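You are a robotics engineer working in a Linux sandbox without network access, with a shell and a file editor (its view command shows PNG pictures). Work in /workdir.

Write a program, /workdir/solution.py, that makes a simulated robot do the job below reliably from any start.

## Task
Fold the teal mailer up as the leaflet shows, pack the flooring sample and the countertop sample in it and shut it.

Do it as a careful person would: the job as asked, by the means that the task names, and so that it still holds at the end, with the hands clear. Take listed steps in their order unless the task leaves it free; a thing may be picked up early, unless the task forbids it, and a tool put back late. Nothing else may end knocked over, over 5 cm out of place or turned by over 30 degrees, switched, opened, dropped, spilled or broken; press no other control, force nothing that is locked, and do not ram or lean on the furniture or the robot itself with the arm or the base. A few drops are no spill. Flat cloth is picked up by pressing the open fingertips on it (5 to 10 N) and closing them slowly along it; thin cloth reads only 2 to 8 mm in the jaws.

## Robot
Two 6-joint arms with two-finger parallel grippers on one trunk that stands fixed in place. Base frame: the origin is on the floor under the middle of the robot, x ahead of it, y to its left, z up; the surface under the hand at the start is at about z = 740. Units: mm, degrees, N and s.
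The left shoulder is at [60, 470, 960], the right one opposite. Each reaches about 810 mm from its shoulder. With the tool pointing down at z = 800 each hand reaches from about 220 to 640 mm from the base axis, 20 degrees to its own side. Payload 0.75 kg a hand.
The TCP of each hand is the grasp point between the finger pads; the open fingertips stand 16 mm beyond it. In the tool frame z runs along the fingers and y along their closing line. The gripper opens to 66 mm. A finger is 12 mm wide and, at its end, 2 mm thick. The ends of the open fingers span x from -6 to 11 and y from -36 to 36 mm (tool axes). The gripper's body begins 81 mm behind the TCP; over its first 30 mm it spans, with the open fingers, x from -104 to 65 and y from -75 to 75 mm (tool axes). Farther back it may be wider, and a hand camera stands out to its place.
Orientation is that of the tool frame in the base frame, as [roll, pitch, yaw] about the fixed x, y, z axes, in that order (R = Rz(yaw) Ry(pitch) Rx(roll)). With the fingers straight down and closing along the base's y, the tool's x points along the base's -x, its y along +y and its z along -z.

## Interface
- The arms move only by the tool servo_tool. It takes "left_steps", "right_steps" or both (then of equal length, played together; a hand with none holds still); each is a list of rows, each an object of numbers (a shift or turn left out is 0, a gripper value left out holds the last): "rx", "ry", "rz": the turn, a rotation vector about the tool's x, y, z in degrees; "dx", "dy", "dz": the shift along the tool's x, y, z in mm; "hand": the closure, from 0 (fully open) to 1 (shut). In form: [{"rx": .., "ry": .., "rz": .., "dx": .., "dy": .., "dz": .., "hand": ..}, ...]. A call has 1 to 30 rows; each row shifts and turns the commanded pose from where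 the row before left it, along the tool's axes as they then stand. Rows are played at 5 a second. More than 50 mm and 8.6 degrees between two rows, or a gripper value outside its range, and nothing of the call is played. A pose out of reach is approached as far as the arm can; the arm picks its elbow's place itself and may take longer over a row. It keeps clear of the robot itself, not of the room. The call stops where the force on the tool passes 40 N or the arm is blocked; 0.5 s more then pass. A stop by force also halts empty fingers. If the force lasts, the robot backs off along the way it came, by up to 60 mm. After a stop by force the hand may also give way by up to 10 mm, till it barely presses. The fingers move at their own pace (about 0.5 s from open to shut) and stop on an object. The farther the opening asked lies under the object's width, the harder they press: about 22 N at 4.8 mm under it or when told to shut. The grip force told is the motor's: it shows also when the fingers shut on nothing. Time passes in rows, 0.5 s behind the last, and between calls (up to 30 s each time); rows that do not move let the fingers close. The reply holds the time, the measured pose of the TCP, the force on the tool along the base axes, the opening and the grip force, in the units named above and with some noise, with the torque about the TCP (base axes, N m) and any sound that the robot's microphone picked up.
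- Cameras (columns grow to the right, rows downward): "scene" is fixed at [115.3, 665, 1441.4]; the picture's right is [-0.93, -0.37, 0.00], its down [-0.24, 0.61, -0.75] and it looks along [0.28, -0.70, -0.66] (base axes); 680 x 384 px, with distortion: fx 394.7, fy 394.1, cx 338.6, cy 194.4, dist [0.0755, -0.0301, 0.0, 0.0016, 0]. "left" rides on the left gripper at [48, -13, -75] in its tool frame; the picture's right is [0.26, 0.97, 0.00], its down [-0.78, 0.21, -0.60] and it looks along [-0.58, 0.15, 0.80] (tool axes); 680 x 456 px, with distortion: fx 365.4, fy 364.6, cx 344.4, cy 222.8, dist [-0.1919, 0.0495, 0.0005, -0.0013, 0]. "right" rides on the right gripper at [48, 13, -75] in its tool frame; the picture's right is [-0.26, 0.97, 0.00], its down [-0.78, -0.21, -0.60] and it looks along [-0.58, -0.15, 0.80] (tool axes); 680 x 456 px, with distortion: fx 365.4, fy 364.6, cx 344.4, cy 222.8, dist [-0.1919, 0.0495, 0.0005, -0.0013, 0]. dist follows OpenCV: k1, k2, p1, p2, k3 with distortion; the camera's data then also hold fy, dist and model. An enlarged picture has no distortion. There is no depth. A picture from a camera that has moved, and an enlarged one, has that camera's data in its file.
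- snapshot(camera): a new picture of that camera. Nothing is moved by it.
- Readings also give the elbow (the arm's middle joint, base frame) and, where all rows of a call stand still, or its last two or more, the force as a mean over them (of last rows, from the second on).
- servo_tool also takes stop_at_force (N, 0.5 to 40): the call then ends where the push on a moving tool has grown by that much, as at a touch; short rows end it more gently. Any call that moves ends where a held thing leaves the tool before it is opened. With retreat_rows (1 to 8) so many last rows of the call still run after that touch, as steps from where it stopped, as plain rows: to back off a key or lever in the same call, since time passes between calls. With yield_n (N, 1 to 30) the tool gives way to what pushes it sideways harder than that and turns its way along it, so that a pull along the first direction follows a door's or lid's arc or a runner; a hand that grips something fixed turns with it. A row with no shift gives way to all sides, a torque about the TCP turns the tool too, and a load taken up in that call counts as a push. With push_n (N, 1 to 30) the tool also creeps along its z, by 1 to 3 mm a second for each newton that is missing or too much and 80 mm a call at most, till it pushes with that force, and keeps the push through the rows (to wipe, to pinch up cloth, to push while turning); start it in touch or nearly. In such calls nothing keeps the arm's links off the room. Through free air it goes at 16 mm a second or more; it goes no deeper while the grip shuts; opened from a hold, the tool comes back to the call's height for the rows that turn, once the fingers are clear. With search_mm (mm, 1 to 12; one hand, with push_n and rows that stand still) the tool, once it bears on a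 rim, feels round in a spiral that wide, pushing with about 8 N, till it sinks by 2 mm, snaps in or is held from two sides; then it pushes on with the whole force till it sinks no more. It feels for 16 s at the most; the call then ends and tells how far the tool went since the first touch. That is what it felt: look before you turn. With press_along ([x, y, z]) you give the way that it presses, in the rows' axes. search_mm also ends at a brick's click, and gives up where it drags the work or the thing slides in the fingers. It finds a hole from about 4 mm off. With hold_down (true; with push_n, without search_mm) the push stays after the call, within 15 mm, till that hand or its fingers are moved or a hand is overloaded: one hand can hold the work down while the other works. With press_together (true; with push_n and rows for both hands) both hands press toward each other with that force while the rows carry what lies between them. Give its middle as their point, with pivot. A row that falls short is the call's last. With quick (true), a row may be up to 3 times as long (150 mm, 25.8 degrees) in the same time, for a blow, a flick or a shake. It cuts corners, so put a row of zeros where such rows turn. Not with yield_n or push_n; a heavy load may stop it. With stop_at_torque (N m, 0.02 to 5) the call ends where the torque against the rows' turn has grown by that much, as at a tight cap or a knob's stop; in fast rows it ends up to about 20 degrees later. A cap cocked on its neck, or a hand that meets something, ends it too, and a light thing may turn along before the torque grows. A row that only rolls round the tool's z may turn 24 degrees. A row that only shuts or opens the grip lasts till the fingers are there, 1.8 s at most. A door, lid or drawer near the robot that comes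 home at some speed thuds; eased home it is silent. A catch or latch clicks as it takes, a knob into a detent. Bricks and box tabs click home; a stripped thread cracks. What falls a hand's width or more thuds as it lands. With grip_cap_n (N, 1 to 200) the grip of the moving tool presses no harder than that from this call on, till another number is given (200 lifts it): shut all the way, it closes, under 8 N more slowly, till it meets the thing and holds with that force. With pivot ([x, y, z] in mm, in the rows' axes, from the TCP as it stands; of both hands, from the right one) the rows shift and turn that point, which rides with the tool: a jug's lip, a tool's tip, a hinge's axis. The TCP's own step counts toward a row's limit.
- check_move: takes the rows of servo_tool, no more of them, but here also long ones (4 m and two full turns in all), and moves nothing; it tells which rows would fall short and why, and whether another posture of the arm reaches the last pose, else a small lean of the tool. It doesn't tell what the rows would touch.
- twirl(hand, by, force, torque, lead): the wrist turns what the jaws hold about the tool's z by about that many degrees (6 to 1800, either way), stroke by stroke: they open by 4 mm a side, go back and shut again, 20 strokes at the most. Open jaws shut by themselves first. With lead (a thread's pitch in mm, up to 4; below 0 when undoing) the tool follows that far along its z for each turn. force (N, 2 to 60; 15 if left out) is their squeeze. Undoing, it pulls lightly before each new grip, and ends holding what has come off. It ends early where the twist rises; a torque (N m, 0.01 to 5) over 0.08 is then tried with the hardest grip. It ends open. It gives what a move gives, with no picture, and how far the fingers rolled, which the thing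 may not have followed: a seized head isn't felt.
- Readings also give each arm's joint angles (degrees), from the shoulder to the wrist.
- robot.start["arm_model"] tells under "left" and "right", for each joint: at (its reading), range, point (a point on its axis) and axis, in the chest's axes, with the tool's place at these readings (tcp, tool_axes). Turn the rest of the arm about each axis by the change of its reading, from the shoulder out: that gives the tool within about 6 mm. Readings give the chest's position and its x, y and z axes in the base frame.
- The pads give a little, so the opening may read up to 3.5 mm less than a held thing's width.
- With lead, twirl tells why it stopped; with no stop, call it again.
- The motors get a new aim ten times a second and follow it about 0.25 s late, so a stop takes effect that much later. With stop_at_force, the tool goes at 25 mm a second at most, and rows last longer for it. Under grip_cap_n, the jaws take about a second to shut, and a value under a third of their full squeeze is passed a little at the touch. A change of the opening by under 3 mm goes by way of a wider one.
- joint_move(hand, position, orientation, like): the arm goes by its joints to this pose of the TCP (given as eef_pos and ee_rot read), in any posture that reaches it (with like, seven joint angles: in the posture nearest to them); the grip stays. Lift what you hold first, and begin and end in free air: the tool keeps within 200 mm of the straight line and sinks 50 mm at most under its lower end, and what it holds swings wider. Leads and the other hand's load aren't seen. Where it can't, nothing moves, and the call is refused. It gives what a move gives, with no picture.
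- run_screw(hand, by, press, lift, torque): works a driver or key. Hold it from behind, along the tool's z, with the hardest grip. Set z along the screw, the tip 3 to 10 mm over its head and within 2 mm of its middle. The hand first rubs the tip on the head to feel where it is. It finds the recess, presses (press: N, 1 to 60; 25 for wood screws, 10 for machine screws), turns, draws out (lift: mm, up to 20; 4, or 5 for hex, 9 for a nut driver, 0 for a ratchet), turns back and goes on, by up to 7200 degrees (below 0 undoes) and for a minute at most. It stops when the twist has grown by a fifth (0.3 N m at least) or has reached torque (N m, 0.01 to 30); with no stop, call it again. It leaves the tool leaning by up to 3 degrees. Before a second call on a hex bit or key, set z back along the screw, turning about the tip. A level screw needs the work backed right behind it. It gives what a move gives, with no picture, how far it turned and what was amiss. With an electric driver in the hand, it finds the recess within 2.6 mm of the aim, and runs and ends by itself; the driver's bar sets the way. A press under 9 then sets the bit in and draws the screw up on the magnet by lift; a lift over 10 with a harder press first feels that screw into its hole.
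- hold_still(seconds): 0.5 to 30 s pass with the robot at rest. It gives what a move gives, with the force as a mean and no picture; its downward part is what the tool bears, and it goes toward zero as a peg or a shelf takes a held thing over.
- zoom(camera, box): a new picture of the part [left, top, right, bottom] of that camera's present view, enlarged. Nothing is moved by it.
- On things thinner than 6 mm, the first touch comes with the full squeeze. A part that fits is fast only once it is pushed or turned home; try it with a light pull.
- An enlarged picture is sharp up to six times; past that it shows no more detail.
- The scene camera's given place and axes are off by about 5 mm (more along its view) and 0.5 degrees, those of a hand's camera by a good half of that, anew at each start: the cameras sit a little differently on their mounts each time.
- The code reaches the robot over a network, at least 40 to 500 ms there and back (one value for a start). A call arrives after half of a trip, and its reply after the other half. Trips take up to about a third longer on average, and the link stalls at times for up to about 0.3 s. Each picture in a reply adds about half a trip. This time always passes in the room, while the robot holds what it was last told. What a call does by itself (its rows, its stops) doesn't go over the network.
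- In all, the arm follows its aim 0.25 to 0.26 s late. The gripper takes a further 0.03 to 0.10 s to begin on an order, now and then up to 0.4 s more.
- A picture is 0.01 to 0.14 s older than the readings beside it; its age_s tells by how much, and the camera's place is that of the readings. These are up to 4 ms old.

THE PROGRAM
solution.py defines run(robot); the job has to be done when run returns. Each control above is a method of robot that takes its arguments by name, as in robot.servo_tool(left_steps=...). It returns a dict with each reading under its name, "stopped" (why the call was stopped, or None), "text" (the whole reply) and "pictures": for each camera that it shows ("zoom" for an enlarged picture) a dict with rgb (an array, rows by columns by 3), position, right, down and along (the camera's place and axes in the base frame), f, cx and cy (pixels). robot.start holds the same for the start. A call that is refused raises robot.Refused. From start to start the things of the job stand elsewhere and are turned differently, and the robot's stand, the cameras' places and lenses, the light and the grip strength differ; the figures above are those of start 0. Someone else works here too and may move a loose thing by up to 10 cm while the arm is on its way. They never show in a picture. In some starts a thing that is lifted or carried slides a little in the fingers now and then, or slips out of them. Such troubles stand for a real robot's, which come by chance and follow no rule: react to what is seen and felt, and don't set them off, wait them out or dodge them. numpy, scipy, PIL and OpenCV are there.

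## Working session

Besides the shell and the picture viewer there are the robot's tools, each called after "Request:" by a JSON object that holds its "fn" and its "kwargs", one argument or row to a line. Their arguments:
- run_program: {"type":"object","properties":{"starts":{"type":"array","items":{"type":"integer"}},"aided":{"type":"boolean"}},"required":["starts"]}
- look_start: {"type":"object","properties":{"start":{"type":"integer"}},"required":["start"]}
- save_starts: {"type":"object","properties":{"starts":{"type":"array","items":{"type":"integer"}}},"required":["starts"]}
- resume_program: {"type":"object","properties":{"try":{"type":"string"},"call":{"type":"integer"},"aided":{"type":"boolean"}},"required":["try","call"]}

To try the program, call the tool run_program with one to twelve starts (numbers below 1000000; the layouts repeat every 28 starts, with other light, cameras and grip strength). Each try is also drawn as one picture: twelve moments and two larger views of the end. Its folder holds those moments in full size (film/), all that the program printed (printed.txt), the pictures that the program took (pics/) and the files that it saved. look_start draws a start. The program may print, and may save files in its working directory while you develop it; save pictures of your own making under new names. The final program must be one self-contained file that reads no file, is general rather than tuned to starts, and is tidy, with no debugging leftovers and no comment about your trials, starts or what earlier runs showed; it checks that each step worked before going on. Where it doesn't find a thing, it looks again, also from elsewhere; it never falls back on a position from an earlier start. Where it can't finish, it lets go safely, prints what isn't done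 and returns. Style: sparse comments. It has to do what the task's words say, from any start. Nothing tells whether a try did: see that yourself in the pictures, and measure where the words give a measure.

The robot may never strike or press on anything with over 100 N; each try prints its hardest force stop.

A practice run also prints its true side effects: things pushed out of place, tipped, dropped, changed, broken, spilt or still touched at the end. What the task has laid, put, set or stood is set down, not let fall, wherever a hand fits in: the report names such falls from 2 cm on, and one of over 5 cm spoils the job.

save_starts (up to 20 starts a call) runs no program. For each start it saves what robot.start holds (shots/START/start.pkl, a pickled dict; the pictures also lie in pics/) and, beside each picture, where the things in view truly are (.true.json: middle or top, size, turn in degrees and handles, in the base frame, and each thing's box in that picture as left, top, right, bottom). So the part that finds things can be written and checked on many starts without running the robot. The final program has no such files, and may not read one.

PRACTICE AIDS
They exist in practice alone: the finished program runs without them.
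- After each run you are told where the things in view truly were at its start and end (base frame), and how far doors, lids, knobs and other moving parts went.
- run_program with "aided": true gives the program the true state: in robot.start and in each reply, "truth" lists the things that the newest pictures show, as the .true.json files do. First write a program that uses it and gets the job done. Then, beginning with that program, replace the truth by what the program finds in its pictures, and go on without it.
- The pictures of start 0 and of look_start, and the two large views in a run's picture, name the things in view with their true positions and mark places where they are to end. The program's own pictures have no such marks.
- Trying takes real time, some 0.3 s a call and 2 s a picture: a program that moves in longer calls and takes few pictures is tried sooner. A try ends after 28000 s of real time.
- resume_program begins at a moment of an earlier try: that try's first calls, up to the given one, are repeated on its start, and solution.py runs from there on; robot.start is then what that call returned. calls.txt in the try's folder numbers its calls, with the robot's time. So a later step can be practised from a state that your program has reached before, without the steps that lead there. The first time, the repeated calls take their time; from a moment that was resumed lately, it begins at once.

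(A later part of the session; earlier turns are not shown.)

```bash
cd /workdir && cat dev/lib2.py && cat dev/mk.py
```

```text
import numpy as np, cv2, time, pickle
from scipy.spatial.transform import Rotation as Rot
np.set_printoptions(precision=1,suppress=True,linewidth=200)
SIDE={'left':1,'right':-1}
FLANGE=np.array([[0,0,1],[0,1,0],[-1,0,0.]])
def unit(v):
    v=np.asarray(v,float); return v/np.linalg.norm(v)
def rot(axis,deg): return Rot.from_rotvec(unit(axis)*np.radians(deg)).as_matrix()
def frame(z,x=None,y=None):
    z=unit(z)
    if x is not None:
        x=np.asarray(x,float); x=unit(x-z*(x@z)); y=np.cross(z,x)
    else:
        y=np.asarray(y,float); y=unit(y-z*(y@z)); x=np.cross(y,z)
    return np.c_[x,y,z]
def Rx(a): c,s=np.cos(a),np.sin(a); return np.array([[1,0,0],[0,c,-s],[0,s,c]])
def Ry(a): c,s=np.cos(a),np.sin(a); return np.array([[c,0,s],[0,1,0],[-s,0,c]])
def Rz(a): c,s=np.cos(a),np.sin(a); return np.array([[c,-s,0],[s,c,0],[0,0,1]])
def fk(side,q):
    sg=SIDE[side]; q=np.radians(q)
    R=Rz(-sg*q[0])@Ry(q[1]); p=np.array([60,470*sg,960.])+R@[59.55,0,300]
    R=R@Ry(q[2]-np.pi/2); p=p+R[:,0]*300
    R=R@Rx(-sg*q[3])@Ry(q[4])@Rx(-sg*q[5])
    return p+R[:,0]*199.8,R@FLANGE
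def ik(side,p,R,near):
    sg=SIDE[side]
    w=p-R[:,2]*199.8-[60,470*sg,960]; a=np.arctan2(w[1],w[0]); r=np.hypot(w[0],w[1]); L1=np.hypot(59.55,300); off=np.arctan2(59.55,300)
    d=np.hypot(r,w[2]); e=np.arccos(np.clip((d*d-L1*L1-9e4)/(600*L1),-1,1))
    q2=np.arctan2(r,w[2])-np.arctan2(300*np.sin(e),L1+300*np.cos(e))-off; q3=e+off
    M=(Rz(a)@Ry(q2+q3-np.pi/2)).T@R@FLANGE.T
    b=np.arccos(np.clip(M[0,0],-1,1)); a4=np.arctan2(M[1,0],-M[2,0]); a6=np.arctan2(M[0,1],M[0,2])
    c=[np.degrees([-sg*a,q2,q3,-sg*x,y,-sg*z]) for x,y,z in ((a4,b,a6),(a4+np.pi,-b,a6+np.pi))]
    c=[near+(k-near+180)%360-180 for k in c]
    return min(c,key=lambda k:np.abs(k-near).sum())
def pose(r,h): return np.array(r[h+'_eef_pos'],float), Rot.from_euler('xyz',r[h+'_ee_rot'],degrees=True).as_matrix()
LOG=[]
GIVE=np.array([.2,.2,.16,.8,.42,1.])
TIP=np.array([5.5,0,16.])
def gravity(q):
    q=np.radians(q); a=q[1]+q[2]-np.pi/2
    r1=59.55*np.cos(q[1])+300*np.sin(q[1]); r2=300*np.cos(a); r3=75*(np.cos(a)*np.cos(q[4])-np.sin(a)*np.sin(q[4])*np.cos(q[3]))
    g3=.75*r2/2+.95*(r2+r3)
    return np.array([0,(.48+1.7)*r1+g3,g3,0,0,0])*.00981
def lag(q):
    g=gravity(q); return g*[0,.16,.13,0,0,0],np.array([.2,.42,.2,.22,.3,.25])+.1*np.abs(g)
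class Arm:
    def __init__(s,h,r):
        s.h=h; s.tip=TIP.copy(); s.off=np.zeros(6); s.read(r); s.cmd=(pose(r,h)[0]+[0,0,8],np.diag([-1.,1,-1])); s.qc=s.q.copy(); s.qd=s.q.copy(); s.slack=np.zeros(6); s.bias=np.zeros(6); s.load=np.zeros(6); s.grip=1-r[h+'_finger_gap']/66.1; s.grip=float(np.clip(s.grip,0,1))
    def read(s,r):
        s.q=ik(s.h,*pose(r,s.h),np.array(r[s.h+'_joint angles'])[[0,1,3,4,5,6]]); s.F=np.array(r[s.h+'_contact_force']); s.gap=r[s.h+'_finger_gap']
    def true(s,q=None):
        p,R=fk(s.h,(s.q if q is None else q)+s.off); return p+R@s.tip,R
    def joints(s,p,R): return ik(s.h,p-R@s.tip,R,s.qd+s.off)-s.off
    def jac(s,q=None):
        q=s.q if q is None else q; p=s.true(q)[0]
        return np.array([(s.true(q+d*.01)[0]-p)/np.radians(.01) for d in np.eye(6)]).T
    def rebase(s):
        p=s.true()[0]; s.qd=s.joints(p,s.true(s.qd)[1]); return p
    def resync(s):
        sag,band=lag(s.q); s.cmd=fk(s.h,s.q+s.slack*band-sag+s.load); s.bias=np.zeros(6)
    def row(s,qc=None):
        if qc is None: sag,band=lag(s.qd); qc=s.qd+s.slack*band-sag+s.load+s.bias
        p,R=fk(s.h,qc); p0,R0=s.cmd; d=R0.T@(p-p0); w=np.degrees(Rot.from_matrix(R0.T@R).as_rotvec()); s.cmd=(p,R); s.qc=qc
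        return dict(dx=d[0],dy=d[1],dz=d[2],rx=w[0],ry=w[1],rz=w[2],hand=s.grip)
    def rows(s,way,step,turn):
        out=[]; p,R=s.true(s.qd)
        for w in way:
            p1=np.asarray(w[0],float); R1=R if w[1] is None else w[1]
            g0=s.grip; g1=w[2] if len(w)>2 and w[2] is not None else g0
            swing=Rot.align_vectors(R1[:,2],R[:,2])[0].as_rotvec(); twist=Rot.from_matrix((Rot.from_rotvec(swing).as_matrix()@R).T@R1).as_rotvec()[2]
            end=s.qd[5]-SIDE[s.h]*np.degrees(twist); goal=ik(s.h,p1-R1@s.tip,R1,np.r_[s.qd[:5],end])[5]
            if abs(goal)>180: twist+=2*np.pi*np.sign(goal)*SIDE[s.h]
            n=int(max(1,np.ceil(np.linalg.norm(p1-p)/step),np.ceil(np.degrees(np.hypot(np.linalg.norm(swing),twist))/turn)))
            for t in np.arange(1,n+1)/n:
                q=s.joints(p+(p1-p)*t,Rot.from_rotvec(swing*t).as_matrix()@R@Rz(twist*t)); s.grip=float(g0+(g1-g0)*t)
                load=s.load if len(w)<4 else GIVE*(s.jac(q).T@np.asarray(w[3],float))/1000
                s.slack=np.clip(s.slack+(q-s.qd+(load-s.load)*((load-s.load)*load>0))/.12,-1,1); s.qd=q; s.load=load
                out.append(s.row())
            p,R=p1,R1
        return out
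def split(r):
    d=np.array([r.get(k,0) for k in ('dx','dy','dz')]); w=np.array([r.get(k,0) for k in ('rx','ry','rz')]); n=int(max(np.linalg.norm(d)/49,np.linalg.norm(w)/8.5))+1
    T=Rot.from_rotvec(np.radians(w)/n)
    return [dict(zip(('dx','dy','dz','rx','ry','rz'),[*(T**-i).apply(d)/n,*w/n]),hand=r['hand']) for i in range(n)]
class Bot:
    def __init__(s,robot):
        s.n=0; s.z={}; s.robot=robot; s.r=robot.start; s.a={h:Arm(h,s.r) for h in SIDE}
    def play(s,rows,rest=0,**kw):
        rows={h:[x for r in v for x in split(r)] for h,v in rows.items()}
        n=max(map(len,rows.values()))+rest
        for h in rows: rows[h]+=[dict(hand=s.a[h].grip)]*(n-len(rows[h]))
        for i in range(0,n,30):
            s.n+=1; s.r=s.robot.servo_tool(**{h+'_steps':v[i:i+30] for h,v in rows.items()},**kw)
            extra=[l for l in s.r['text'].split('\n') if not l.startswith(('t:','stop','left_','right_','chest','left joints','right joints'))]
            if s.r['stopped'] or extra: print('  !!',s.r['stopped'],extra)
            assert 'out of reach' not in s.r['text']
            if s.r['stopped']: break
        for h,a in s.a.items():
            a.read(s.r)
            if s.r['stopped'] and h in rows: a.cmd=pose(s.r,h); a.qc=a.q.copy(); a.qd=a.q.copy(); a.slack=np.zeros(6); a.load=np.zeros(6)
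        LOG.append(('state',s.n,pickle.dumps(({h:vars(a) for h,a in s.a.items()},s.c,s.M,s.z))))
        LOG.append(('go',{h:a.cmd for h,a in s.a.items()},{k:v for k,v in s.r.items() if k!='pictures'}))
        return s.r
    def go(s,left=None,right=None,step=30,turn=5.5,rest=0,**kw):
        return s.play({h:s.a[h].rows(w,step,turn) for h,w in (('left',left),('right',right)) if w is not None},rest,**kw)
    def settle(s,*hs,tol=.8,n=4):
        for _ in range(n):
            rows={}
            for h in hs:
                a=s.a[h]
                if np.linalg.norm(a.true()[0]-a.true(a.qd)[0])>tol:
                    e=a.qd-a.q; m=np.abs(e)>.06; same=a.slack*np.sign(e)>.6
                    a.bias=a.bias+e*m*np.where(same,1,.5); a.slack=np.where(m,np.sign(e),a.slack); rows[h]=[a.row()]
            if not rows: break
            s.play(rows)
    def touch(s,h,d=(0,0,-1),far=20,step=1.5,rise=4):
        a=s.a[h]; d=unit(d); p,R=a.true(a.qd); base=[]
        for k in range(1,int(far/step)+1):
            s.go(**{h:[(p+d*k*step,R)]}); f=-a.F@d
            if len(base)>=2 and f>np.median(base[-3:])+rise:
                a.qd=a.q.copy(); return a.true()[0]
            base.append(f)
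    def calm(s,h,keep=0):
        s.a[h].slack=s.a[h].slack*keep; s.play({h:[s.a[h].row()]})
    def press(s,h,F):
        s.go(**{h:[(*s.a[h].true(s.a[h].qd),None,F)]})
    def place(s,r):
        m=thing(r,'teal mailer')
        if m and m['tilt']<5: s.c=np.array([*m['centre'][:2],740.]); s.M=rot((0,0,1),m['yaw'])
    def show(s,h,tag=''):
        a=s.a[h]; p,R=a.true(); c,C=a.true(a.qd)
        f=lambda v:'(%s)'%' '.join('%.1f'%x for x in v); print(s.n,tag,h[0],'tip',f(s.local(p)),'e',f(s.M.T@(p-c)),'F',f(s.M.T@a.F),angles(s.r),*(['gap',a.gap] if 1<a.gap<64 else []))
    def F(s,z,**k): return frame(s.M@z,**{a:s.M@v for a,v in k.items()})
    def local(s,p): return s.M.T@(p-s.c)
    def world(s,u,v,z): return s.c+s.M@[u,v,z]
    def snap(s,cam,tag=''):
        s.n+=1; r=s.robot.snapshot(camera=cam); LOG.append(('pic',tag,cam,r['pictures'][cam],{k:v for k,v in s.r.items() if k!='pictures'},r.get('truth'))); return r
    def zoom(s,cam,box,tag=''):
        s.n+=1; r=s.robot.zoom(camera=cam,box=[int(b) for b in box]); LOG.append(('zoom',tag,cam,r['pictures']['zoom'],{k:v for k,v in s.r.items() if k!='pictures'},r.get('truth'))); return r
    def watch(s,P=None,size=330):
        c=s.robot.start['pictures'].get('scene',SCENE) if 'pictures' in s.robot.start else SCENE
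        q=np.array([c['right'],c['down'],c['along']])@((s.world(0,30,40) if P is None else P)-c['position']); x,y=q[:2]/q[2]*c['f']+[c['cx'],c['cy']]; w=size/2/q[2]*c['f']
        r=s.zoom('scene',[max(0,x-w),max(0,y-w*.6),min(679,x+w),min(383,y+w*.6)]); print('   ',angles(r)); return r
SCENE=None
def angles(r):
    T=r.get('truth') or []; m=thing(r,'teal mailer')
    short=lambda n:''.join(w[0] for w in n.split()[2:])+('g' if n.endswith('wing') else '')
    return ('M%d,%d,%d/%d/%d '%(*m['centre'],m['yaw'],m['tilt']) if m else '')+' '.join(sorted(f"{short(t['name'])}={t['now']:.0f}" for t in T if 'now' in t and 'mailer' in t['name'] and abs(t['now'])>.5))
def thing(r,name):
    for t in r.get('truth') or []:
        if t['name']==name: return t
def start4(robot):
    global SCENE
    SCENE=dict(SCENE4)
    b=Bot(robot); b.c=np.array([339,38,740.]); b.M=rot((0,0,1),-88.8)
    b.a['left'].off=np.array([1.1,.4,-.6,-1.9,-.6,-.2]); b.a['right'].off=np.array([-.4,1.1,-1.1,0,1.4,-3.7])
    if RESUME:
        b.n,st=RESUME; A,b.c,b.M,b.z=pickle.loads(st)
        for h in A:
            a=b.a[h]; vars(a).update(A[h]); p=a.true()[0]; a.read(robot.start) if RESUME[0] and 'truth' in robot.start and robot.start['t']>1 else 0
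            if np.linalg.norm(a.true()[0]-p)>6: print('resync',h,a.true()[0]-p); a.resync()
    return b
RESUME=None
def run(robot):
    t0=time.time()
    try: main(robot)
    except Exception as e: import traceback; print('FAIL',repr(e),[(f.name,f.lineno) for f in traceback.extract_tb(e.__traceback__)][2:])
    finally: print('real',round(time.time()-t0)); pickle.dump(LOG,open('log.pkl','wb'))
SCENE4={k:np.array(v) for k,v in {'position': [249.2, -635.4, 1550.5], 'right': [0.9766, -0.2153, 0.0], 'down': [-0.1613, -0.7319, -0.662], 'along': [0.1425, 0.6465, -0.7495], 'f': 371.8, 'cx': 338.6, 'cy': 194.4} .items()}
import sys,pickle,glob
src=open('dev/lib2.py').read()+''.join(open(f).read() for f in sorted(glob.glob('dev/s[0-9].py')))
src+=f"def main(robot): steps(robot,*{sys.argv[1].split(',')})\n"
if len(sys.argv)>2:
    d=glob.glob(f'runs/{int(sys.argv[2]):03d}_*')[0]; st=[l for l in pickle.load(open(d+'/log.pkl','rb')) if l[0]=='state' and l[1]<=int(sys.argv[3])][-1]
    src+=f'RESUME=({int(sys.argv[3])},{st[2]!r})\n'; print(d,st[1])
open('solution.py','w').write(src)
```

```bash
cd /workdir && cat dev/s1.py dev/s2.py dev/s3.py
```

```text
DRY=False
HAND={1:'right',-1:'left'}
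UP=np.array([0,0,1.]); FREE=(0,0,0)
def cs(a): return np.cos(np.radians(a)),np.sin(np.radians(a))
def ang(b,name):
    t=thing(b.r,'teal mailer '+name); return t['now'] if t else -99
def land(b,force=8,step=2.5,**start):
    go=dict(start); k=0
    P={h:b.a[h].true(b.a[h].qd) for h in start}
    while go and k<10:
        k+=1; z={h:b.a[h].true()[0][2] for h in go}
        b.go(**{h:[(P[h][0]-UP*k*step,P[h][1])] for h in go})
        go={h:1 for h in go if k==1 or z[h]-b.a[h].true()[0][2]>.45*step}
    b.go(**{h:[(b.a[h].rebase(),None,None,-force*UP)] for h in start})
def holdpose(b,s,lean=30):
    c,n=cs(lean); return frame((0,s*n,-c),x=(-1,0,0))
def leaning(b,s,lean):
    c,n=cs(lean); return b.F((-s*n,0,-c),x=(0,-1,0))
def hold(b,spots,force=18,lean=30,pose=holdpose):
    for s in spots: b.a[HAND[s]].tip=TIP.copy()
    b.go(**{HAND[s]:[(b.world(*uv,90),pose(b,s,lean),1,FREE),(b.world(*uv,7),None)] for s,uv in spots.items()})
    land(b,force,**{HAND[s]:1 for s in spots})
    if force>10:
        for s in spots: b.calm(HAND[s])
def lift(b,*hs,z=90):
    w={}
    for h in hs:
        p,R=b.a[h].true(b.a[h].qd); w[h]=[(p+3*UP,R,None,FREE),(np.array((p[0],p[1],740+z)),R)]
    b.go(**w)
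def park(b,s,x=330,y=230,z=900):
    b.a[HAND[s]].tip=TIP.copy(); b.go(**{HAND[s]:[((x,-s*y,z),holdpose(b,s,20),None,FREE)]})
def drag(b,c,yaw):
    for _ in range(3):
        if np.linalg.norm(b.c[:2]-c)<10 and abs(np.degrees(np.arctan2(b.M[1,0],b.M[0,0]))-yaw)<4: return
        slide(b,c,yaw)
def slide(b,c,yaw,v=35):
    hold(b,{1:(125,v),-1:(-125,v)},9,15)
    uv={h:b.local(b.a[h].true()[0]) for h in SIDE}; y0=np.degrees(np.arctan2(b.M[1,0],b.M[0,0])); c0=b.c; c=np.array([*c,740.])
    n=int(2+abs(yaw-y0)/8)
    b.go(**{h:[(c0+(c-c0)*t+rot(UP,y0+(yaw-y0)*t)@uv[h],None,None,-9*UP) for t in np.arange(1,n+1)/n] for h in SIDE},step=10)
    lift(b,'left','right'); b.c=c; b.M=rot(UP,yaw); b.place(b.r); print(b.n,'drag',angles(b.r))
FLAP={'tuck flap':(1,(42,231),(0,1),59,0),'front wall':(1,(55,-56.6),(0,-1),65,0)}
for s,w in HAND.items():
    FLAP.update({w+' lid wing':(s,(s*81.8,186),(s,0),54.7,0),w+' back ear':(s,(s*90,82),(s,0),50.2,0),w+' inner wall':(s,(s*165,0),(s,0),61,0)})
def strain(a,p,R):
    q=ik(a.h,p,R,np.array([40,30,70,0,60,60.])); d=np.linalg.norm(p-R[:,2]*199.8-[60,470*SIDE[a.h],960])
    return (max(0,d-540)/15)**2+(max(0,30-q[4])/8)**2+(max(0,abs(q[5])-150)/15)**2
class Flap:
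    def __init__(f,b,name,lean=0,m=1):
        s,H,n,f.L,_=FLAP[name]; f.h=HAND[s]; f.H=b.world(*H,0); f.n=b.M@[*n,0]
        side=b.M@((0,-1,0) if n[0] else (s,0,0)); c,k=cs(lean)
        f.R0=frame(-c*UP-k*side,x=m*side); f.sg=np.sign(f.R0[:,1]@f.n); f.x=5.5+5*m*np.sign(lean); f.lean=lean
    @staticmethod
    def best(b,name,keys,prefer=0,m=1):
        def cost(f):
            a=b.a[f.h]; return max(strain(a,f.at(x,0)-f.R(t)@[5.5,f.sg*33,16],f.R(t)) for x,t in keys(f.L))
        return min(((cost(f)+((k-prefer)/20)**2,k,f) for k in range(-20,41,5) for f in [Flap(b,name,k,m)]),key=lambda c:c[:2])[2]
    def R(f,tilt): return rot(np.cross(UP,f.n),tilt)@f.R0
    def at(f,a,z): return f.H+a*f.n+z*UP
def pry(b,name,top=30,cap=11,down=21,push=4,wait=10,m=1,rate=2.5):
    b.place(b.r); f=Flap.best(b,name,lambda L:[(L+8,6),(L-10,-top)],0,m); h=f.h; a=b.a[h]; edge=np.array([f.x,f.sg*33,16]); back=edge*[1,-1,1]; a.tip=edge; load=-down*UP
    b.go(**{h:[(f.at(f.L+9,70),f.R(6),0,FREE),(f.at(f.L+9,b.z.get(h,0)+4),None)]}); land(b,12,**{h:1}); E=a.true()[0]; b.z[name]=b.z[h]=E[2]-740
    a.tip=back; P=E+f.R(2.6)@(back-edge); b.go(**{h:[(P,f.R(2.6),0,-12*UP),(P,f.R(-1.5),0,-12*UP)]}); err=np.degrees((a.true()[0][2]-E[2]-2.6)/67)
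    a.tip=edge; b.go(**{h:[(E,f.R(6+err),0,-6*UP),(E-f.n*18,None,0,-6*UP-3*f.n)]},step=5); E=a.rebase()
    a.tip=back; P=E+f.R(2.6+err)@(back-edge); b.go(**{h:[(P,f.R(2.6+err),0,-12*UP),(P,f.R(2+err),0,load)]})
    b.go(**{h:[(P-f.n*k,None,k/33,load-push*f.n) for k in range(4)]+[(P-f.n*3,None,1)]},rest=2,grip_cap_n=cap); g=a.gap
    a.tip=np.array([f.x,-f.sg*(g/2+1),16]); P=a.rebase(); out=[]
    for t in ((top/3,top*2/3,top) if SLOW else (top,)):
        b.go(**{h:[(P,f.R(-t),1,load-push*f.n)]},turn=2.5 if t<13 else rate,rest=(t==top)*wait); out.append('%.0f g%.1f'%(ang(b,name),a.gap))
    b.go(**{h:[(P,None,0,-3*UP),(P,None,0,FREE),(P+15*UP,None),(P+80*UP,f.R(0))]})
    b.c=b.c+f.n*((E-f.at(f.L,0))@f.n); m=thing(b.r,'teal mailer'); print('edge ref err',m and b.local(np.array(m['centre'])))
    print(b.n,name,f.lean,'z %.1f err %.1f gap %.1f'%(E[2]-740,err,g),out,angles(b.r)); assert DRY or ang(b,name)>3
SLOW=True
def crease(length,t,r): return .074*length*(min(t,12)+.38*max(0,t-12))/r
CREASE={'tuck flap':154,'front wall':180,'left lid wing':109,'right lid wing':109,'left back ear':60,'right back ear':60}
def fold(b,name,wait,tilt=8,lean=0,end=176,slow=10):
    f=Flap.best(b,name,lambda L:[(L+6,tilt),(12-L,tilt)],lean,-1 if lean else 1); h=f.h; a=b.a[h]; a.tip=np.array([f.x,f.sg*33,16]); L=f.L; z=b.z.get(name,b.z[h]); R=f.R(tilt); c,k=cs(tilt); r=L-12
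    arc=lambda t,r=r:f.at(r*cs(t)[0],z+2+r*cs(t)[1])
    push=lambda t:crease(CREASE[name],t,r)*(UP*cs(t)[0]-f.n*cs(t)[1])
    way=[(f.at(L*cs(t)[0]-2-12*k*min(1,t/12),z+max(0,L*cs(t)[1]-12*c)),R,0,-f.n*max(7,crease(CREASE[name],t,r))-UP*2*(t<10)) for t in range(4,76-tilt,7)]+[(arc(t),R,0,push(t)) for t in np.linspace(85-tilt,end,10)]
    b.go(**{h:[(f.at(L+7,80),R,0,FREE),(f.at(L+7,z+2),R),(f.at(L+6,z),R,0,-2*UP),(f.at(L-1,z),R,0,-2*UP-3*f.n)]}); b.show(h,'edge')
    b.go(**{h:way},step=slow); t=ang(b,name); b.show(h,'flat')
    b.n+=1; b.r=b.robot.hold_still(seconds=wait); t1=ang(b,name)
    b.go(**{h:[(arc(t),R,0,push(t)*max(0,t-110)/70) for t in range(end-16,79,-15)]+[(arc(75,L+8),R,0,FREE),(arc(80,L+45),R)]},step=20)
    print(b.n,name,f.lean,'flat %.0f %.0f'%(t,t1),angles(b.r)); assert DRY or t>100
def s_drag1(b): b.place(b.r); drag(b,(260,-15),-106); park(b,-1)
def s_pryR(b):
    pry(b,'right lid wing'); pry(b,'right back ear',cap=8)
def s_pryT(b): pry(b,'tuck flap')
def s_foldR(b):
    b.place(b.r); hold(b,{-1:(-60,-10)},20); fold(b,'right back ear',5); lift(b,'left',z=20); hold(b,{-1:(-65,85)},20); fold(b,'right lid wing',8); lift(b,'left')
def s_foldT(b):
    b.place(b.r); hold(b,{-1:(-45,156)},22,32); fold(b,'tuck flap',8,2,lean=20); lift(b,'left'); park(b,-1)
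def s_drag2(b): b.place(b.r); drag(b,(345,20),-64); park(b,1)
def s_pryL(b):
    pry(b,'left lid wing'); pry(b,'left back ear',cap=8)
def s_foldL(b):
    b.place(b.r); hold(b,{1:(60,-10)},20); fold(b,'left back ear',5); lift(b,'right',z=20); hold(b,{1:(45,45)},20); fold(b,'left lid wing',8); b.watch(); lift(b,'right')
def s_pryF(b): park(b,-1); pry(b,'front wall',24,12,20,3,15)
def s_foldF(b): b.place(b.r); hold(b,{-1:(-45,15)},23,32,leaning); fold(b,'front wall',8,5,lean=15,end=144,slow=2.5); lift(b,'left')
def steps(robot,*names):
    b=start4(robot)
    for n in names: print('==',n,'from call',b.n); globals()['s_'+n](b)
    print('== end',b.n)
def s_drag3(b): b.place(b.r); drag(b,(348,0),-90)
def grip(b,h,value,cap=200,rest=3):
    b.a[h].grip=float(value); b.play({h:[b.a[h].row()]},rest=rest,grip_cap_n=cap)
def across(b,s,lean,tilt=0):
    c,k=cs(lean); return rot(b.M[:,0],tilt)@b.F((-s*k,0,-c),x=(-s,0,0))
def wallhold(b,s,u,tilt=5):
    h=HAND[s]; a=b.a[h]; a.tip=TIP.copy(); R=across(b,s,28,tilt); c,k=cs(tilt); P=b.world(u,-56.6-42*k,b.z[h]+42*c)
    b.go(**{h:[(P+60*UP-R[:,2]*30,R,.35,FREE),(P-R[:,2]*35,R),(P,R)]}); grip(b,h,1)
    b.go(**{h:[(a.rebase(),None,1,-16*UP)]}); b.calm(h); b.show(h,'wall')
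def letgo(b,h,value=.4,far=60):
    a=b.a[h]; p,R=a.true(a.qd); b.go(**{h:[(p,R,None,FREE),(p,R,value),(p,R),(p,R),(p-R[:,2]*far,R)]})
def frontear(b,s):
    b.place(b.r); h=HAND[s]; a=b.a[h]; a.tip=TIP.copy(); R=across(b,s,15,4); r=35; z=b.z[h]+28
    def at(t,gap=None,dz=0):
        u,v=r*np.array(cs(t)); gap=max(0,v+10) if gap is None else gap
        return b.world(s*(90+u),-59+v-gap/2,z+dz),R,1-gap/66
    b.go(**{h:[(*at(-70,0,70),FREE),at(-70)]})
    for ts in ((-55,-40,-25,-10,5,20,35,50),(60,75,90,105),(120,130,140)):
        b.go(**{h:[(*at(t),crease(60,max(0,t),r)*(b.M@[-s*cs(t)[1],cs(t)[0],0])*(t<125)) for t in ts]},step=12); b.show(h,'ear')
    b.go(**{h:[at(150,20),at(162,10),(at(180,0)[0]+b.M@[0,1.5,0],R,1)]},rest=25); b.show(h,'pinch')
    b.go(**{h:[at(160,18),at(140),at(120),at(100),at(85),at(85,None,70)]},step=15); b.show(h,'done')
def s_earR(b): b.place(b.r); wallhold(b,-1,-45); frontear(b,1); letgo(b,'left'); b.watch()
def s_earL(b): b.place(b.r); park(b,-1); wallhold(b,1,40); frontear(b,-1); letgo(b,'right'); b.watch()
def s_dragA(b): b.place(b.r); drag(b,(305,0),-90)
def s_dragB(b): b.place(b.r); drag(b,(384,0),-90)
def s_backR(b): park(b,-1); pry(b,'right back ear',cap=8); b.place(b.r); hold(b,{-1:(-50,10)},20); fold(b,'right back ear',6); lift(b,'left')
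def s_backL(b): park(b,1); pry(b,'left back ear',cap=8); b.place(b.r); hold(b,{1:(50,10)},20); fold(b,'left back ear',6); lift(b,'right')
def along(b,lean,tilt=0,m=1):
    c,k=cs(lean); return rot(b.M[:,1],tilt)@b.F((0,k,-c),x=(0,-m,0))
def earpoint(b,s,t,a,d,u=88):
    c,k=cs(t); return b.world(s*u,56.6+a*c-d*k,b.z[HAND[s]]+1.5+a*k+d*c)
def swing(b,s,up,out,start,end,lean,m):
    h=HAND[s]; a=b.a[h]; a.tip=TIP.copy(); at=lambda t:earpoint(b,s,t,up,out,86); R=lambda t:along(b,lean+t-end,0,m)
    b.go(**{h:[(at(start)+40*UP-R(start)[:,2]*30,R(start),.55,FREE),(at(start)-R(start)[:,2]*30,None),(at(start),None)]}); b.settle(h); grip(b,h,1); b.show(h,'pinch')
    off=a.true()[0]-at(start); load=lambda t:-UP*np.interp(t,(0,60,90),(5,12,16))
    for ks in np.array_split(np.linspace(start,end,13)[1:],3):
        b.go(**{h:[(at(k)+off,R(k),1,load(k)) for k in ks]},step=2.5,turn=2.5); b.show(h,'raise')
    return lambda k:(at(k)+off,R(k),1)
def stroke(b,start,end,lean):
    b.place(b.r); at=swing(b,-1,14,34,start,end,lean,1); rest=.65*(end-12)
    b.n+=1; b.r=b.robot.hold_still(seconds=4); b.show('left','held')
    b.go(left=[(*at(t),-UP*(t-rest)/3) for t in np.linspace(end,rest+8,4)[1:]],step=5); letgo(b,'left',.55,45); b.show('left','off')
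def s_raise1(b): park(b,1); stroke(b,0,58,38); stroke(b,29,86,34)
```

```bash
cd /workdir && cat dev/s4.py dev/s5.py dev/s9.py dev/dry.py dev/b3.py dev/lp.py
```

```text
def s_dragF(b): b.place(b.r); drag(b,(340,15),-62)
def s_dragC(b): b.place(b.r); drag(b,(335,0),-90)
def s_pryF(b): park(b,-1); pry(b,'front wall',21,12,20,3,10,-1,.6)
def s_foldF(b): hold(b,{-1:(-40,18)},23,35,holdpose); fold(b,'front wall',10,12,lean=15,end=144,slow=2.5); lift(b,'left')
def s_pryIR(b): park(b,-1); pry(b,'right inner wall',30,9)
def s_pryIL(b): pry(b,'left inner wall',30,9)
def upright(b,s,lean): return rot(UP,s*25)@across(b,s,lean,8)
def haul(b,s,up=33,out=39):
    b.place(b.r); h=HAND[s]; a=b.a[h]; a.tip=np.array([5.5,0,5]); at=lambda t:earpoint(b,s,t,up,out,86); R=lambda t:along(b,min(27,t-21),s*5,-1); z=R(0)[:,2]
    b.go(**{h:[(at(0)+30*UP-z*40,R(0),.55,FREE),(at(0)-z*40,None),(at(0),None)]}); b.settle(h); grip(b,h,1); b.show(h,'pinch')
    off=a.true()[0]-at(0); n=b.M[:,1]
    b.go(**{h:[(at(k)+off,R(k),1,-2*n) for k in np.linspace(0,48,9)[1:]]},step=2.5,turn=2); b.show(h,'raise')
    b.go(**{h:[(at(k)+off,R(k),1,-2*n-6*UP) for k in (54,60)]},step=2.5); b.show(h,'raise'); lift(b,HAND[-s],z=130); park(b,-s)
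    for ks in ((68,76),(84,92),(98,)):
        b.go(**{h:[(at(k)+off,R(k),1,-9*UP) for k in ks]},step=2,rest=3); b.show(h,'press')
def s_raise(b): b.place(b.r); hold(b,{1:(34,-10)},22,12,upright); haul(b,-1)
def sidepose(b,s,lean,v,twist):
    def at(u,z,beta,g=66,F=(0,0),k=0):
        R=rot(b.M[:,1],s*beta)@along(b,lean,0,-1)@rot(UP,-s*twist*min(1,beta/10)); c,n=cs(beta); k=(k-.5)*g
        return b.world(s*(u+k*c),v,b.z[HAND[s]]+z-k*n),R,1-g/66,-F[0]*s*b.M[:,0]-F[1]*UP
    return at
def phase1(b,s):
    b.place(b.r); h=HAND[s]; b.a[h].tip=TIP.copy(); at=sidepose(b,s,8,-5,-12)
    def arc(t):
        c,k=cs(t); beta=np.interp(t,(0,30),(12,20)); return at(93.3+127*c-4,max(5,127*k-12),beta,66,(2,0))
    b.go(**{h:[at(238,110,12),at(238,20,12),at(236,5,12)]}); b.show(h,'start')
    for ts in ((7,12,18),(26,34,42),(52,62,72),(82,90)):
        b.go(**{h:[arc(t) for t in ts]},step=6); b.show(h,'lift')
    b.n+=1; b.r=b.robot.hold_still(seconds=3)
    b.go(**{h:[at(150,112,20),at(185,110,20),at(195,150,20)]},step=15); b.show(h,'up')
def phase2(b,s):
    b.place(b.r); h=HAND[s]; at=sidepose(b,s,8,-5,-12); I=lambda u,z,beta,g,F=(0,0):at(u,z,beta,g,F,1)
    b.go(**{h:[I(190,150,20,20),I(190,75,20,20)]})
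    for way in ([I(165,80,20,25),I(143,90,20,30),I(120,98,22,36),I(96,101,22,42,(2,0))],[I(80,99,22,42,(2,1)),I(66,90,22,42,(2,2))],[I(58,78,22,42,(2,2)),I(56,66,22,42,(2,3))]):
        b.go(**{h:way},step=5); b.show(h,'over')
    b.place(b.r); b.watch()
    for way in ([I(56,52,14,40,(2,2))],[I(55,24,0,40,(2,2))],[I(70,24,0,25,(2,0))],[I(80,24,0,15)],[(*I(85,24,0,10)[:2],1,FREE)]):
        b.go(**{h:way},step=3,rest=2); b.show(h,'staple')
    b.watch(); letgo(b,h,.6,80); b.show(h,'off')
def s_p1R(b): phase1(b,1)
def s_p2R(b): phase2(b,1)
def s_t(b):
    name='front wall'; park(b,-1); pry(b,name,cap=12,down=22,push=6)
def s_shape(b):
    cam=SCENE['position']; P=np.array([520,-260,930.]); d=unit(P-cam); z=unit(np.array([1,0,0])-d*d[0])
    for R in (frame(z,x=-d),frame(z,y=d)):
        b.go(right=[(P,R,.7)],rest=3); b.settle('right'); b.watch(P-z*75,260)
"""python3 dev/dry.py : run solution.py on a kinematic fake; prints per step the least margins"""
import sys,pickle,numpy as np,builtins
sys.path.insert(0,'.'); import solution as S
from scipy.spatial.transform import Rotation as Rot
st=pickle.load(open('shots/4/start.pkl','rb'))
RANGE={h:np.array(st['arm_model'][h]['range'])[[0,1,3,4,5,6]] for h in S.SIDE}
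def grid(x,y,z): return np.array([[a,b,c] for a in np.linspace(*x) for b in np.linspace(*y) for c in np.linspace(*z)])
BODY=np.r_[grid((-18,21,3),(-75,75,9),(-105,-72,3)),grid((-104,-38,4),(-25,25,3),(-140,-100,2)),grid((40,65,2),(-10,10,2),(-92,-68,2)),grid((-40,40,3),(-35,35,3),(-230,-111,5))]
class Fake:
    def __init__(s):
        s.start=dict(st); s.start['truth']=[]; s.cmd={}; s.q={}; s.g={}; s.m={}; s.t=0; s.calls=0
    def attach(s,b):
        s.b=b
        for h,a in b.a.items(): s.cmd[h]=a.cmd; s.q[h]=a.q.copy(); s.g[h]=a.grip
    def note(s,k,v):
        if v<s.m.get(k,(1e9,))[0]: s.m[k]=(v,s.b.n)
    def reply(s):
        r=dict(stopped=None,text='t:',truth=[],pictures={'zoom':None,'left':None,'right':None,'scene':None})
        for h in S.SIDE:
            p,R=S.fk(h,s.q[h]); r[h+'_eef_pos']=p; r[h+'_ee_rot']=Rot.from_matrix(R).as_euler('xyz',degrees=True); r[h+'_joint angles']=np.insert(s.q[h],2,0); r[h+'_contact_force']=np.zeros(3); r[h+'_finger_force']=0; r[h+'_finger_gap']=66*(1-s.g[h]) if s.g[h]<1 or not s.cap else 60.
        return r
    cap=False
    def servo_tool(s,left_steps=None,right_steps=None,**kw):
        s.calls+=1; s.cap=kw.get('grip_cap_n',200)<10; W={h:w for h,w in (('left',left_steps),('right',right_steps)) if w}
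        for i in range(len(next(iter(W.values())))):
            s.t+=.2
            for h,w in W.items():
                r=w[i]; p,R=s.cmd[h]; d=np.array([r.get(k,0) for k in ('dx','dy','dz')]); t=np.array([r.get(k,0) for k in ('rx','ry','rz')])
                s.note('row',min(50-np.linalg.norm(d),(8.6-np.linalg.norm(t))*5))
                p=p+R@d; R=R@Rot.from_rotvec(np.radians(t)).as_matrix(); s.cmd[h]=(p,R); s.g[h]=r.get('hand',s.g[h]); a=s.b.a[h]
                s.note(h[0]+'reach',603-np.linalg.norm(p-R[:,2]*199.8-[60,470*S.SIDE[h],960]))
                q=S.ik(h,p,R,s.q[h]); s.note(h[0]+'dq',25-np.abs(q-s.q[h]).max()); lim=np.minimum(q-RANGE[h][:,0],RANGE[h][:,1]-q); s.note(h[0]+'lim%d'%(lim.argmin()+1),lim.min()); s.note(h[0]+'q5',abs(q[4]))
                q=q+S.lag(q)[0]-a.slack*S.lag(q)[1]-a.load; P,Q=a.true(q)
                if P[2]<740: q=a.joints(P+[0,0,740-P[2]],Q)
                s.q[h]=q
            B={}
            for h in S.SIDE:
                p,R=S.fk(h,s.q[h]+s.b.a[h].off); B[h]=p+BODY@R.T
                s.note(h[0]+'low',B[h][:,2].min()-740); s.note(h[0]+'plate',np.maximum(B[h][:,0]-178,B[h][:,2]-833).min())
            s.note('hands',np.linalg.norm(B['left'][:,None]-B['right'],axis=2).min())
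        return s.reply()
    def hold_still(s,seconds): s.t+=seconds; return s.reply()
    def zoom(s,**k): return s.reply()
    snapshot=zoom
f=Fake(); real=builtins.print
b=S.start4(f); f.attach(b); S.print=lambda *a,**k:None; S.DRY=True
LIM=dict(reach=25,dq=5,lim=12,q5=15,low=35,plate=20,hands=35,row=0)
for n in sys.argv[1].split(','):
    f.m={}; t=f.t; c=b.n; getattr(S,'s_'+n)(b)
    real(n,'calls',c,b.n,'%.0fs'%(f.t-t),' '.join('%s=%.0f@%d'%(k,*v) for k,v in f.m.items() if v[0]<[x for j,x in LIM.items() if j in k][0]))
import sys,pickle,glob,numpy as np
exec(open('dev/lib2.py').read())
hs=[h for h in SIDE if h[0] in sys.argv[2]]; lo,hi=int(sys.argv[3]),int(sys.argv[4])
L=pickle.load(open(glob.glob(f'runs/{int(sys.argv[1]):03d}_*')[0]+'/log.pkl','rb'))
f=lambda v,k=1:'(%s)'%' '.join('%.*f'%(k,x) for x in v)
for i,l in enumerate(L):
    if l[0]=='state' and lo<=l[1]<=hi:
        A,c,M=pickle.loads(l[2])[:3]; o=[]
        for h in hs:
            a=Arm.__new__(Arm); vars(a).update(A[h]); o+=[f(M.T@(a.true()[0]-c)),'e'+f(M.T@(a.true()[0]-a.true(a.qd)[0])),'F'+f(M.T@a.F,0),'g%.0f'%a.gap]
            if 'q' in sys.argv[2]: o+=[f(a.q,0),f(a.slack),f(a.qc-a.q)]
        print(l[1],*o,angles(L[i+1][2]) if 'n' not in sys.argv[2] else '')
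"""dev/lp.py try [cols w]: montage of logged pictures"""
import sys,pickle,glob
from PIL import Image
L=pickle.load(open(glob.glob(f'runs/{int(sys.argv[1]):03d}_*')[0]+'/log.pkl','rb'))
ims=[Image.fromarray(l[3]['rgb']) for l in L if l[0] in('zoom','pic')]
cols=int(sys.argv[2]) if len(sys.argv)>2 else 2; w=int(sys.argv[3]) if len(sys.argv)>3 else 600
if len(sys.argv)>4: ims=[ims[int(k)] for k in sys.argv[4].split(',')]
ims=[i.resize((w,int(i.height*w/i.width))) for i in ims]; h=max(i.height for i in ims)
W=Image.new('RGB',(w*cols,h*-(-len(ims)//cols)))
for k,i in enumerate(ims): W.paste(i,(w*(k%cols),h*(k//cols)))
W.save('dev/t.png'); print(len(ims))
```

```bash
cd /workdir && ls start0/pics runs/053_start4 runs/053_start4/film && tail -60 runs/053_start4/printed.txt && tail -30 runs/053_start4/calls.txt
```

```text
runs/053_start4:
calls.txt
film
film.png
log.pkl
pics
printed.txt
solution.py

runs/053_start4/film:
00_335s.png
01_335s.png
02_353s.png
03_353s.png
04_374s.png
05_374s.png
06_396s.png
07_396s.png
08_418s.png
09_418s.png
10_432s.png
11_432s.png

start0/pics:
000_left.json
000_left.png
000_right.json
000_right.png
000_scene.json
000_scene.png
== raise from call 161
174 pinch l tip (-89.5 91.9 37.6) e (-3.5 2.3 -2.6) F (-1.6 0.0 6.2) M353,2,741/-90/0 fw=82 lbe=87 lfe=100 lwt=1 rbe=102 rfe=85 gap 2.1
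175 raise l tip (-92.1 52.4 51.3) e (-2.6 0.4 2.0) F (6.4 6.9 -0.3) M352,3,741/-90/0 bw=47 fw=82 lbe=86 lfe=100 lwt=1 rbe=102 rfe=85 gap 2.4
176 raise l tip (-94.5 47.3 51.2) e (-5.1 5.7 4.5) F (5.0 11.2 3.2) M350,3,741/-88/0 bw=47 fw=82 lbe=85 lfe=100 lwt=1 rbe=102 rfe=85 gap 2.2
179 press l tip (-93.7 39.9 50.1) e (-4.2 10.9 10.0) F (-0.3 7.1 23.4) M349,0,742/-86/0 bw=52 fw=82 lbe=85 lfe=100 low=1 lwt=1 rbe=102 riw=10 gap 2.2
180 press l tip (-91.4 18.3 33.6) e (-2.0 -0.4 3.4) F (-0.7 -0.6 21.6) M349,0,744/-86/2 bw=87 fw=82 lbe=87 lfe=100 low=2 lwt=1 rbe=102 riw=10 gap 1.9
181 press l tip (-91.0 18.1 33.5) e (-1.6 2.5 7.6) F (0.7 2.2 25.3) M349,0,744/-86/2 bw=88 fw=82 lbe=88 lfe=101 low=2 lwt=1 rbe=102 riw=10 gap 2.0
== p1R from call 181
183 start r tip (202.6 -2.7 7.9) e (-1.1 2.3 -0.5) F (4.4 -4.2 3.7) M349,0,745/-87/2 bw=88 fw=82 lbe=88 lfe=101 low=3 lwt=1 rfe=85 riw=10
184 lift r tip (178.8 -2.0 31.3) e (0.3 3.0 -2.0) F (-2.2 6.3 -4.9) M348,0,744/-87/2 bw=88 lbe=88 lfe=102 low=3 lwt=1 rbe=102 rfe=85 riw=21 row=4 rwt=8
185 lift r tip (152.1 -2.8 78.9) e (-0.6 2.2 -1.9) F (2.3 -1.7 -6.3) M348,0,746/-87/3 bw=88 lbe=88 lfe=102 low=3 lwt=1 rbe=102 rfe=85 riw=26 row=20 rwt=11
186 lift r tip (97.0 -2.4 117.7) e (-0.5 2.6 1.1) F (6.2 -4.9 0.1) M348,0,746/-87/3 bw=88 lbe=88 lfe=103 low=3 lwt=1 rbe=102 rfe=85 riw=21 row=59 rwt=8
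187 lift r tip (56.6 -3.3 124.5) e (-1.7 1.7 1.6) F (7.8 -5.6 0.7) M348,0,746/-87/3 bw=88 lbe=88 lfe=103 low=3 lwt=1 rfe=88 riw=19 row=83 rwt=7
189 up r tip (164.1 -1.2 156.3) e (0.1 3.8 -1.6) F (-0.2 -0.4 -5.4) M347,0,746/-87/3 bw=88 fw=82 lbe=88 lfe=103 low=4 lwt=1 riw=13 rwt=1
== p2R from call 189
191 over r tip (113.8 -2.7 90.2) e (-1.7 2.3 0.6) F (5.3 -3.7 0.8) M346,1,743/-88/1 bw=88 lbe=89 lfe=103 low=2 lwt=1 rbe=102 rfe=88 riw=18 row=83 rwt=4 gap 42.1
192 over r tip (85.8 -2.0 79.4) e (0.4 3.0 0.7) F (9.3 -4.2 3.9) M346,1,743/-88/1 bw=88 lbe=89 lfe=103 low=2 lwt=1 rbe=102 rfe=93 riw=33 row=91 rwt=24 gap 41.5
193 over r tip (73.6 -1.8 56.2) e (-1.9 3.2 1.5) F (6.7 -5.1 4.1) M346,1,742/-88/0 bw=88 lbe=89 lfe=102 low=1 lwt=1 rbe=102 rfe=93 riw=32 row=91 rwt=66 gap 42.0
    M346,1,742/-88/0 bw=88 lbe=89 lfe=102 low=1 lwt=1 rbe=102 rfe=93 riw=32 row=91 rwt=66
195 staple r tip (73.7 -0.5 47.3) e (-1.7 4.5 3.6) F (9.4 -4.2 9.1) M346,1,741/-88/0 bw=88 lbe=89 lfe=103 low=1 lwt=1 rbe=102 rfe=94 riw=38 row=91 rwt=76 gap 41.4
  !! stopped in row 4 (right hand): the held thing left the tool; the commanded pose is now the measured one []
196 staple r tip (74.3 0.0 38.7) e (0.0 0.0 0.0) F (-5.8 5.6 0.7) M346,1,741/-88/0 bw=88 fw=82 lbe=90 lfe=103 low=1 lwt=1 rbe=102 rfe=95 riw=50 row=91 rwt=78 gap 40.6
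197 staple r tip (78.3 -0.1 36.0) e (-4.2 4.9 15.5) F (11.2 -6.3 4.1) M348,2,742/-87/0 bw=88 fw=82 lbe=89 lfe=103 low=1 lwt=1 rbe=96 rfe=94 riw=72 row=90 rwt=79 gap 25.6
198 staple r tip (83.9 -0.3 34.8) e (-3.6 4.7 14.3) F (-7.9 4.5 -1.2) M348,2,742/-88/0 bw=88 lbe=89 lfe=103 low=1 lwt=1 rbe=90 rfe=89 riw=89 row=89 rwt=79 gap 15.8
199 staple r tip (84.6 -0.5 35.6) e (-5.4 4.5 15.1) F (-6.9 4.3 -3.4) M348,2,742/-88/0 bw=88 lbe=89 lfe=103 low=1 lwt=1 rbe=89 rfe=89 riw=93 row=89 rwt=77 gap 14.4
    M348,2,742/-88/0 bw=88 lbe=89 lfe=103 low=1 lwt=1 rbe=89 rfe=89 riw=93 row=89 rwt=77
201 off r tip (87.1 -13.9 113.8) e (-2.9 2.2 14.0) F (-0.1 -0.2 -5.1) M344,-2,750/-89/5 bw=87 lbe=88 lfe=105 low=5 lwt=1 rbe=89 rfe=88 riw=49 row=52 rwt=45 gap 26.0
== end 201
real 178
172 357.2 s servo_tool
173 358.3 s servo_tool
174 360.0 s servo_tool
175 366.8 s servo_tool
176 368.8 s servo_tool
177 370.7 s servo_tool
178 373.9 s servo_tool
179 376.8 s servo_tool
180 379.8 s servo_tool
181 381.7 s servo_tool
182 388.5 s servo_tool
183 390.4 s servo_tool
184 393.0 s servo_tool
185 395.9 s servo_tool
186 399.1 s servo_tool
187 401.2 s servo_tool
188 404.9 s hold_still
189 407.9 s servo_tool
190 409.9 s servo_tool
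191 415.2 s servo_tool
192 417.5 s servo_tool
193 419.4 s servo_tool
194 419.6 s zoom
195 422.4 s servo_tool
196 423.7 s servo_tool
197 426.3 s servo_tool
198 427.8 s servo_tool
199 429.1 s servo_tool
200 429.4 s zoom
201 431.6 s servo_tool
```

View /workdir/start0/pics/000_scene.png

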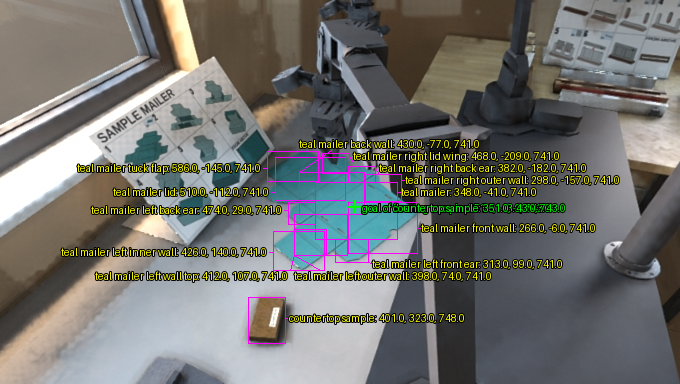

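```bash
cd /workdir && python3 dev/lp.py 53 2 700 && python3 - <<'E'
import pickle
L=pickle.load(open('runs/053_start4/log.pkl','rb'))
for l in L:
    if l[0]=='go' and l[2]['t']>419: print(l[2]['t'],l[2]['right_finger_force'],l[2]['right_finger_gap'],l[2]['right_eef_pos'],l[1]['right'][0])
print([l[2]['text'] for l in L if l[0]=='go'][-5])
print([l[2]['truth'] for l in L if l[0]=='go'][-3])
E
```

```text
2
419.4 0.1 42.0 [339.9, -77.9, 815.7] [338.53137021 -73.35842813 817.14752391]
422.4 5.4 41.4 [338.0, -73.6, 807.4] [334.73264939 -69.7214158  807.23214133]
423.7 1.2 40.6 [338.4, -73.3, 798.8] [338.4 -73.3 798.8]
426.3 3.6 25.6 [337.9, -75.1, 795.7] [335.16656934 -71.87355716 785.88166118]
427.8 3.4 15.8 [337.9, -80.8, 794.5] [339.51536707 -78.75038235 800.4002934 ]
429.1 7.1 14.4 [337.7, -81.6, 795.3] [339.59918209 -81.30051722 800.21780121]
431.6 0.1 26.0 [324.3, -85.2, 872.7] [325.05631613 -79.1935302  882.68117372]
t: 423.7
left_eef_pos: [365.5, 103.4, 773.7]
left_ee_rot: [173.2, -26.3, 6.4]
left_contact_force: [-1.0, 0.6, 3.8]
left_wrist_torque: [0.25, 0.48, 0.13]
left_finger_gap: 2.9
left_finger_force: 23.6
left_joint angles: [58.6, 33.6, 0.0, 105.2, -43.7, 30.4, -80.5]
left_elbow: [173.2, 286.3, 1177.6]
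right_eef_pos: [338.4, -73.3, 798.8]
right_ee_rot: [-165.6, -6.1, -12.4]
right_contact_force: [5.4, 6.0, 0.7]
right_wrist_torque: [-0.19, 0.06, 0.06]
right_finger_gap: 40.6
right_finger_force: 1.2
right_joint angles: [55.0, 30.7, 0.0, 100.2, -0.1, 33.5, -113.3]
right_elbow: [175.5, -303.8, 1191.4]
right joints allow a turn about the tool's z of: [290.0, -60.0]
chest position: [0.0, 0.1, 960.0]
chest axes: [[1.0, 0.0, 0.0001], [0.0, 1.0, 0.0], [-0.0001, 0.0, 1.0]]
stopped in row 4 (right hand): the held thing left the tool; the commanded pose is now the measured one
[{'name': 'teal mailer', 'centre': [348.0, 2.0, 742.0], 'size': [186.0, 113.0, 3.0], 'yaw': -88.0, 'tilt': 0, 'foot_top_z': [740.0, 743.0]}, {'name': 'flooring sample', 'centre': [428.0, -337.0, 748.0], 'size': [100.0, 48.0, 16.0], 'yaw': 99.0, 'tilt': 0, 'foot_top_z': [740.0, 756.0]}, {'name': 'teal mailer inside', 'top': [352.0, 2.0, 743.0], 'size': [142.0, 86.0], 'yaw': -88.0}, {'name': 'countertop sample', 'centre': [332.0, 350.0, 748.0], 'size': [85.0, 52.0, 17.0], 'yaw': 54.0, 'tilt': 0, 'foot_top_z': [740.0, 757.0]}, {'name': 'teal mailer left back ear', 'centre': [377.0, 94.0, 774.0], 'handles': [[357.0, 93.0, 771.0]], 'moves': 'turns', 'axis': [0.04, 0.0, 1.0], 'pivot': [402.0, 95.0, 775.0], 'now': 89.3, 'shut_open': [90.0, 0.0]}, {'name': 'teal mailer right wall top', 'centre': [352.0, -88.0, 808.0], 'moves': 'turns', 'axis': [-1.0, -0.04, 0.0], 'pivot': [352.0, -92.0, 807.0], 'now': 79.0, 'shut_open': [90.0, 0.0]}, {'name': 'teal mailer right inner wall', 'centre': [351.0, -78.0, 777.0], 'handles': [[351.0, -73.0, 753.0]], 'moves': 'turns', 'axis': [-1.0, -0.04, 0.0], 'pivot': [351.0, -85.0, 808.0], 'now': 89.1, 'shut_open': [90.0, 0.0]}, {'name': 'teal mailer right outer wall', 'centre': [352.0, -91.0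, 774.0], 'moves': 'turns', 'axis': [-1.0, -0.04, 0.0], 'pivot': [352.0, -91.0, 742.0], 'now': 89.1, 'shut_open': [90.0, 0.0]}, {'name': 'teal mailer right front ear', 'centre': [316.0, -89.0, 776.0], 'handles': [[335.0, -89.0, 775.0]], 'moves': 'turns', 'axis': [-0.14, 0.0, 0.99], 'pivot': [291.0, -90.0, 775.0], 'now': 89.4, 'shut_open': [90.0, 0.0]}, {'name': 'teal mailer right back ear', 'centre': [384.0, -86.0, 774.0], 'handles': [[365.0, -87.0, 771.0]], 'moves': 'turns', 'axis': [-0.04, 0.0, -1.0], 'pivot': [409.0, -85.0, 775.0], 'now': 90.0, 'shut_open': [90.0, 0.0]}, {'name': 'teal mailer left outer wall', 'centre': [343.0, 128.0, 742.0], 'moves': 'turns', 'axis': [1.0, 0.04, 0.0], 'pivot': [344.0, 95.0, 741.0], 'now': 0.8, 'shut_open': [90.0, 0.0]}, {'name': 'teal mailer left front ear', 'centre': [308.0, 85.0, 776.0], 'handles': [[327.0, 81.0, 774.0]], 'moves': 'turns', 'axis': [0.14, 0.0, -0.99], 'pivot': [283.0, 90.0, 774.0], 'now': 103.1, 'shut_open': [90.0, 0.0]}, {'name': 'teal mailer left wall top', 'centre': [341.0, 164.0, 742.0], 'moves': 'turns', 'axis': [1.0, 0.04, 0.0], 'pivot': [341.0, 160.0, 742.0], 'now': 0.7, 'shut_open': [90.0, 0.0]}, {'name': 'teal mailer left lid wing', 'centre': [405.0, 111.0, 861.0], 'handles': [[404.0, 135.0, 873.0]], 'moves': 'turns', 'axis': [0.04, 0.0, 1.0], 'pivot': [406.0, 87.0, 860.0], 'now': 0.2, 'shut_open': [90.0, 0.0]}, {'name': 'teal mailer back wall', 'centre': [406.0, 5.0, 774.0], 'moves': 'turns', 'axis': [0.04, -1.0, 0.0], 'pivot': [404.0, 5.0, 742.0], 'now': 87.6, 'shut_open': [90.0, 0.0]}, {'name': 'teal mailer right lid wing', 'centre': [414.0, -101.0, 862.0], 'handles': [[415.0, -125.0, 873.0]], 'moves': 'turns', 'axis': [-0.04, 0.0, -1.0], 'pivot': [413.0, -77.0, 860.0], 'now': 0.2, 'shut_open': [90.0, 0.0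]}]
```

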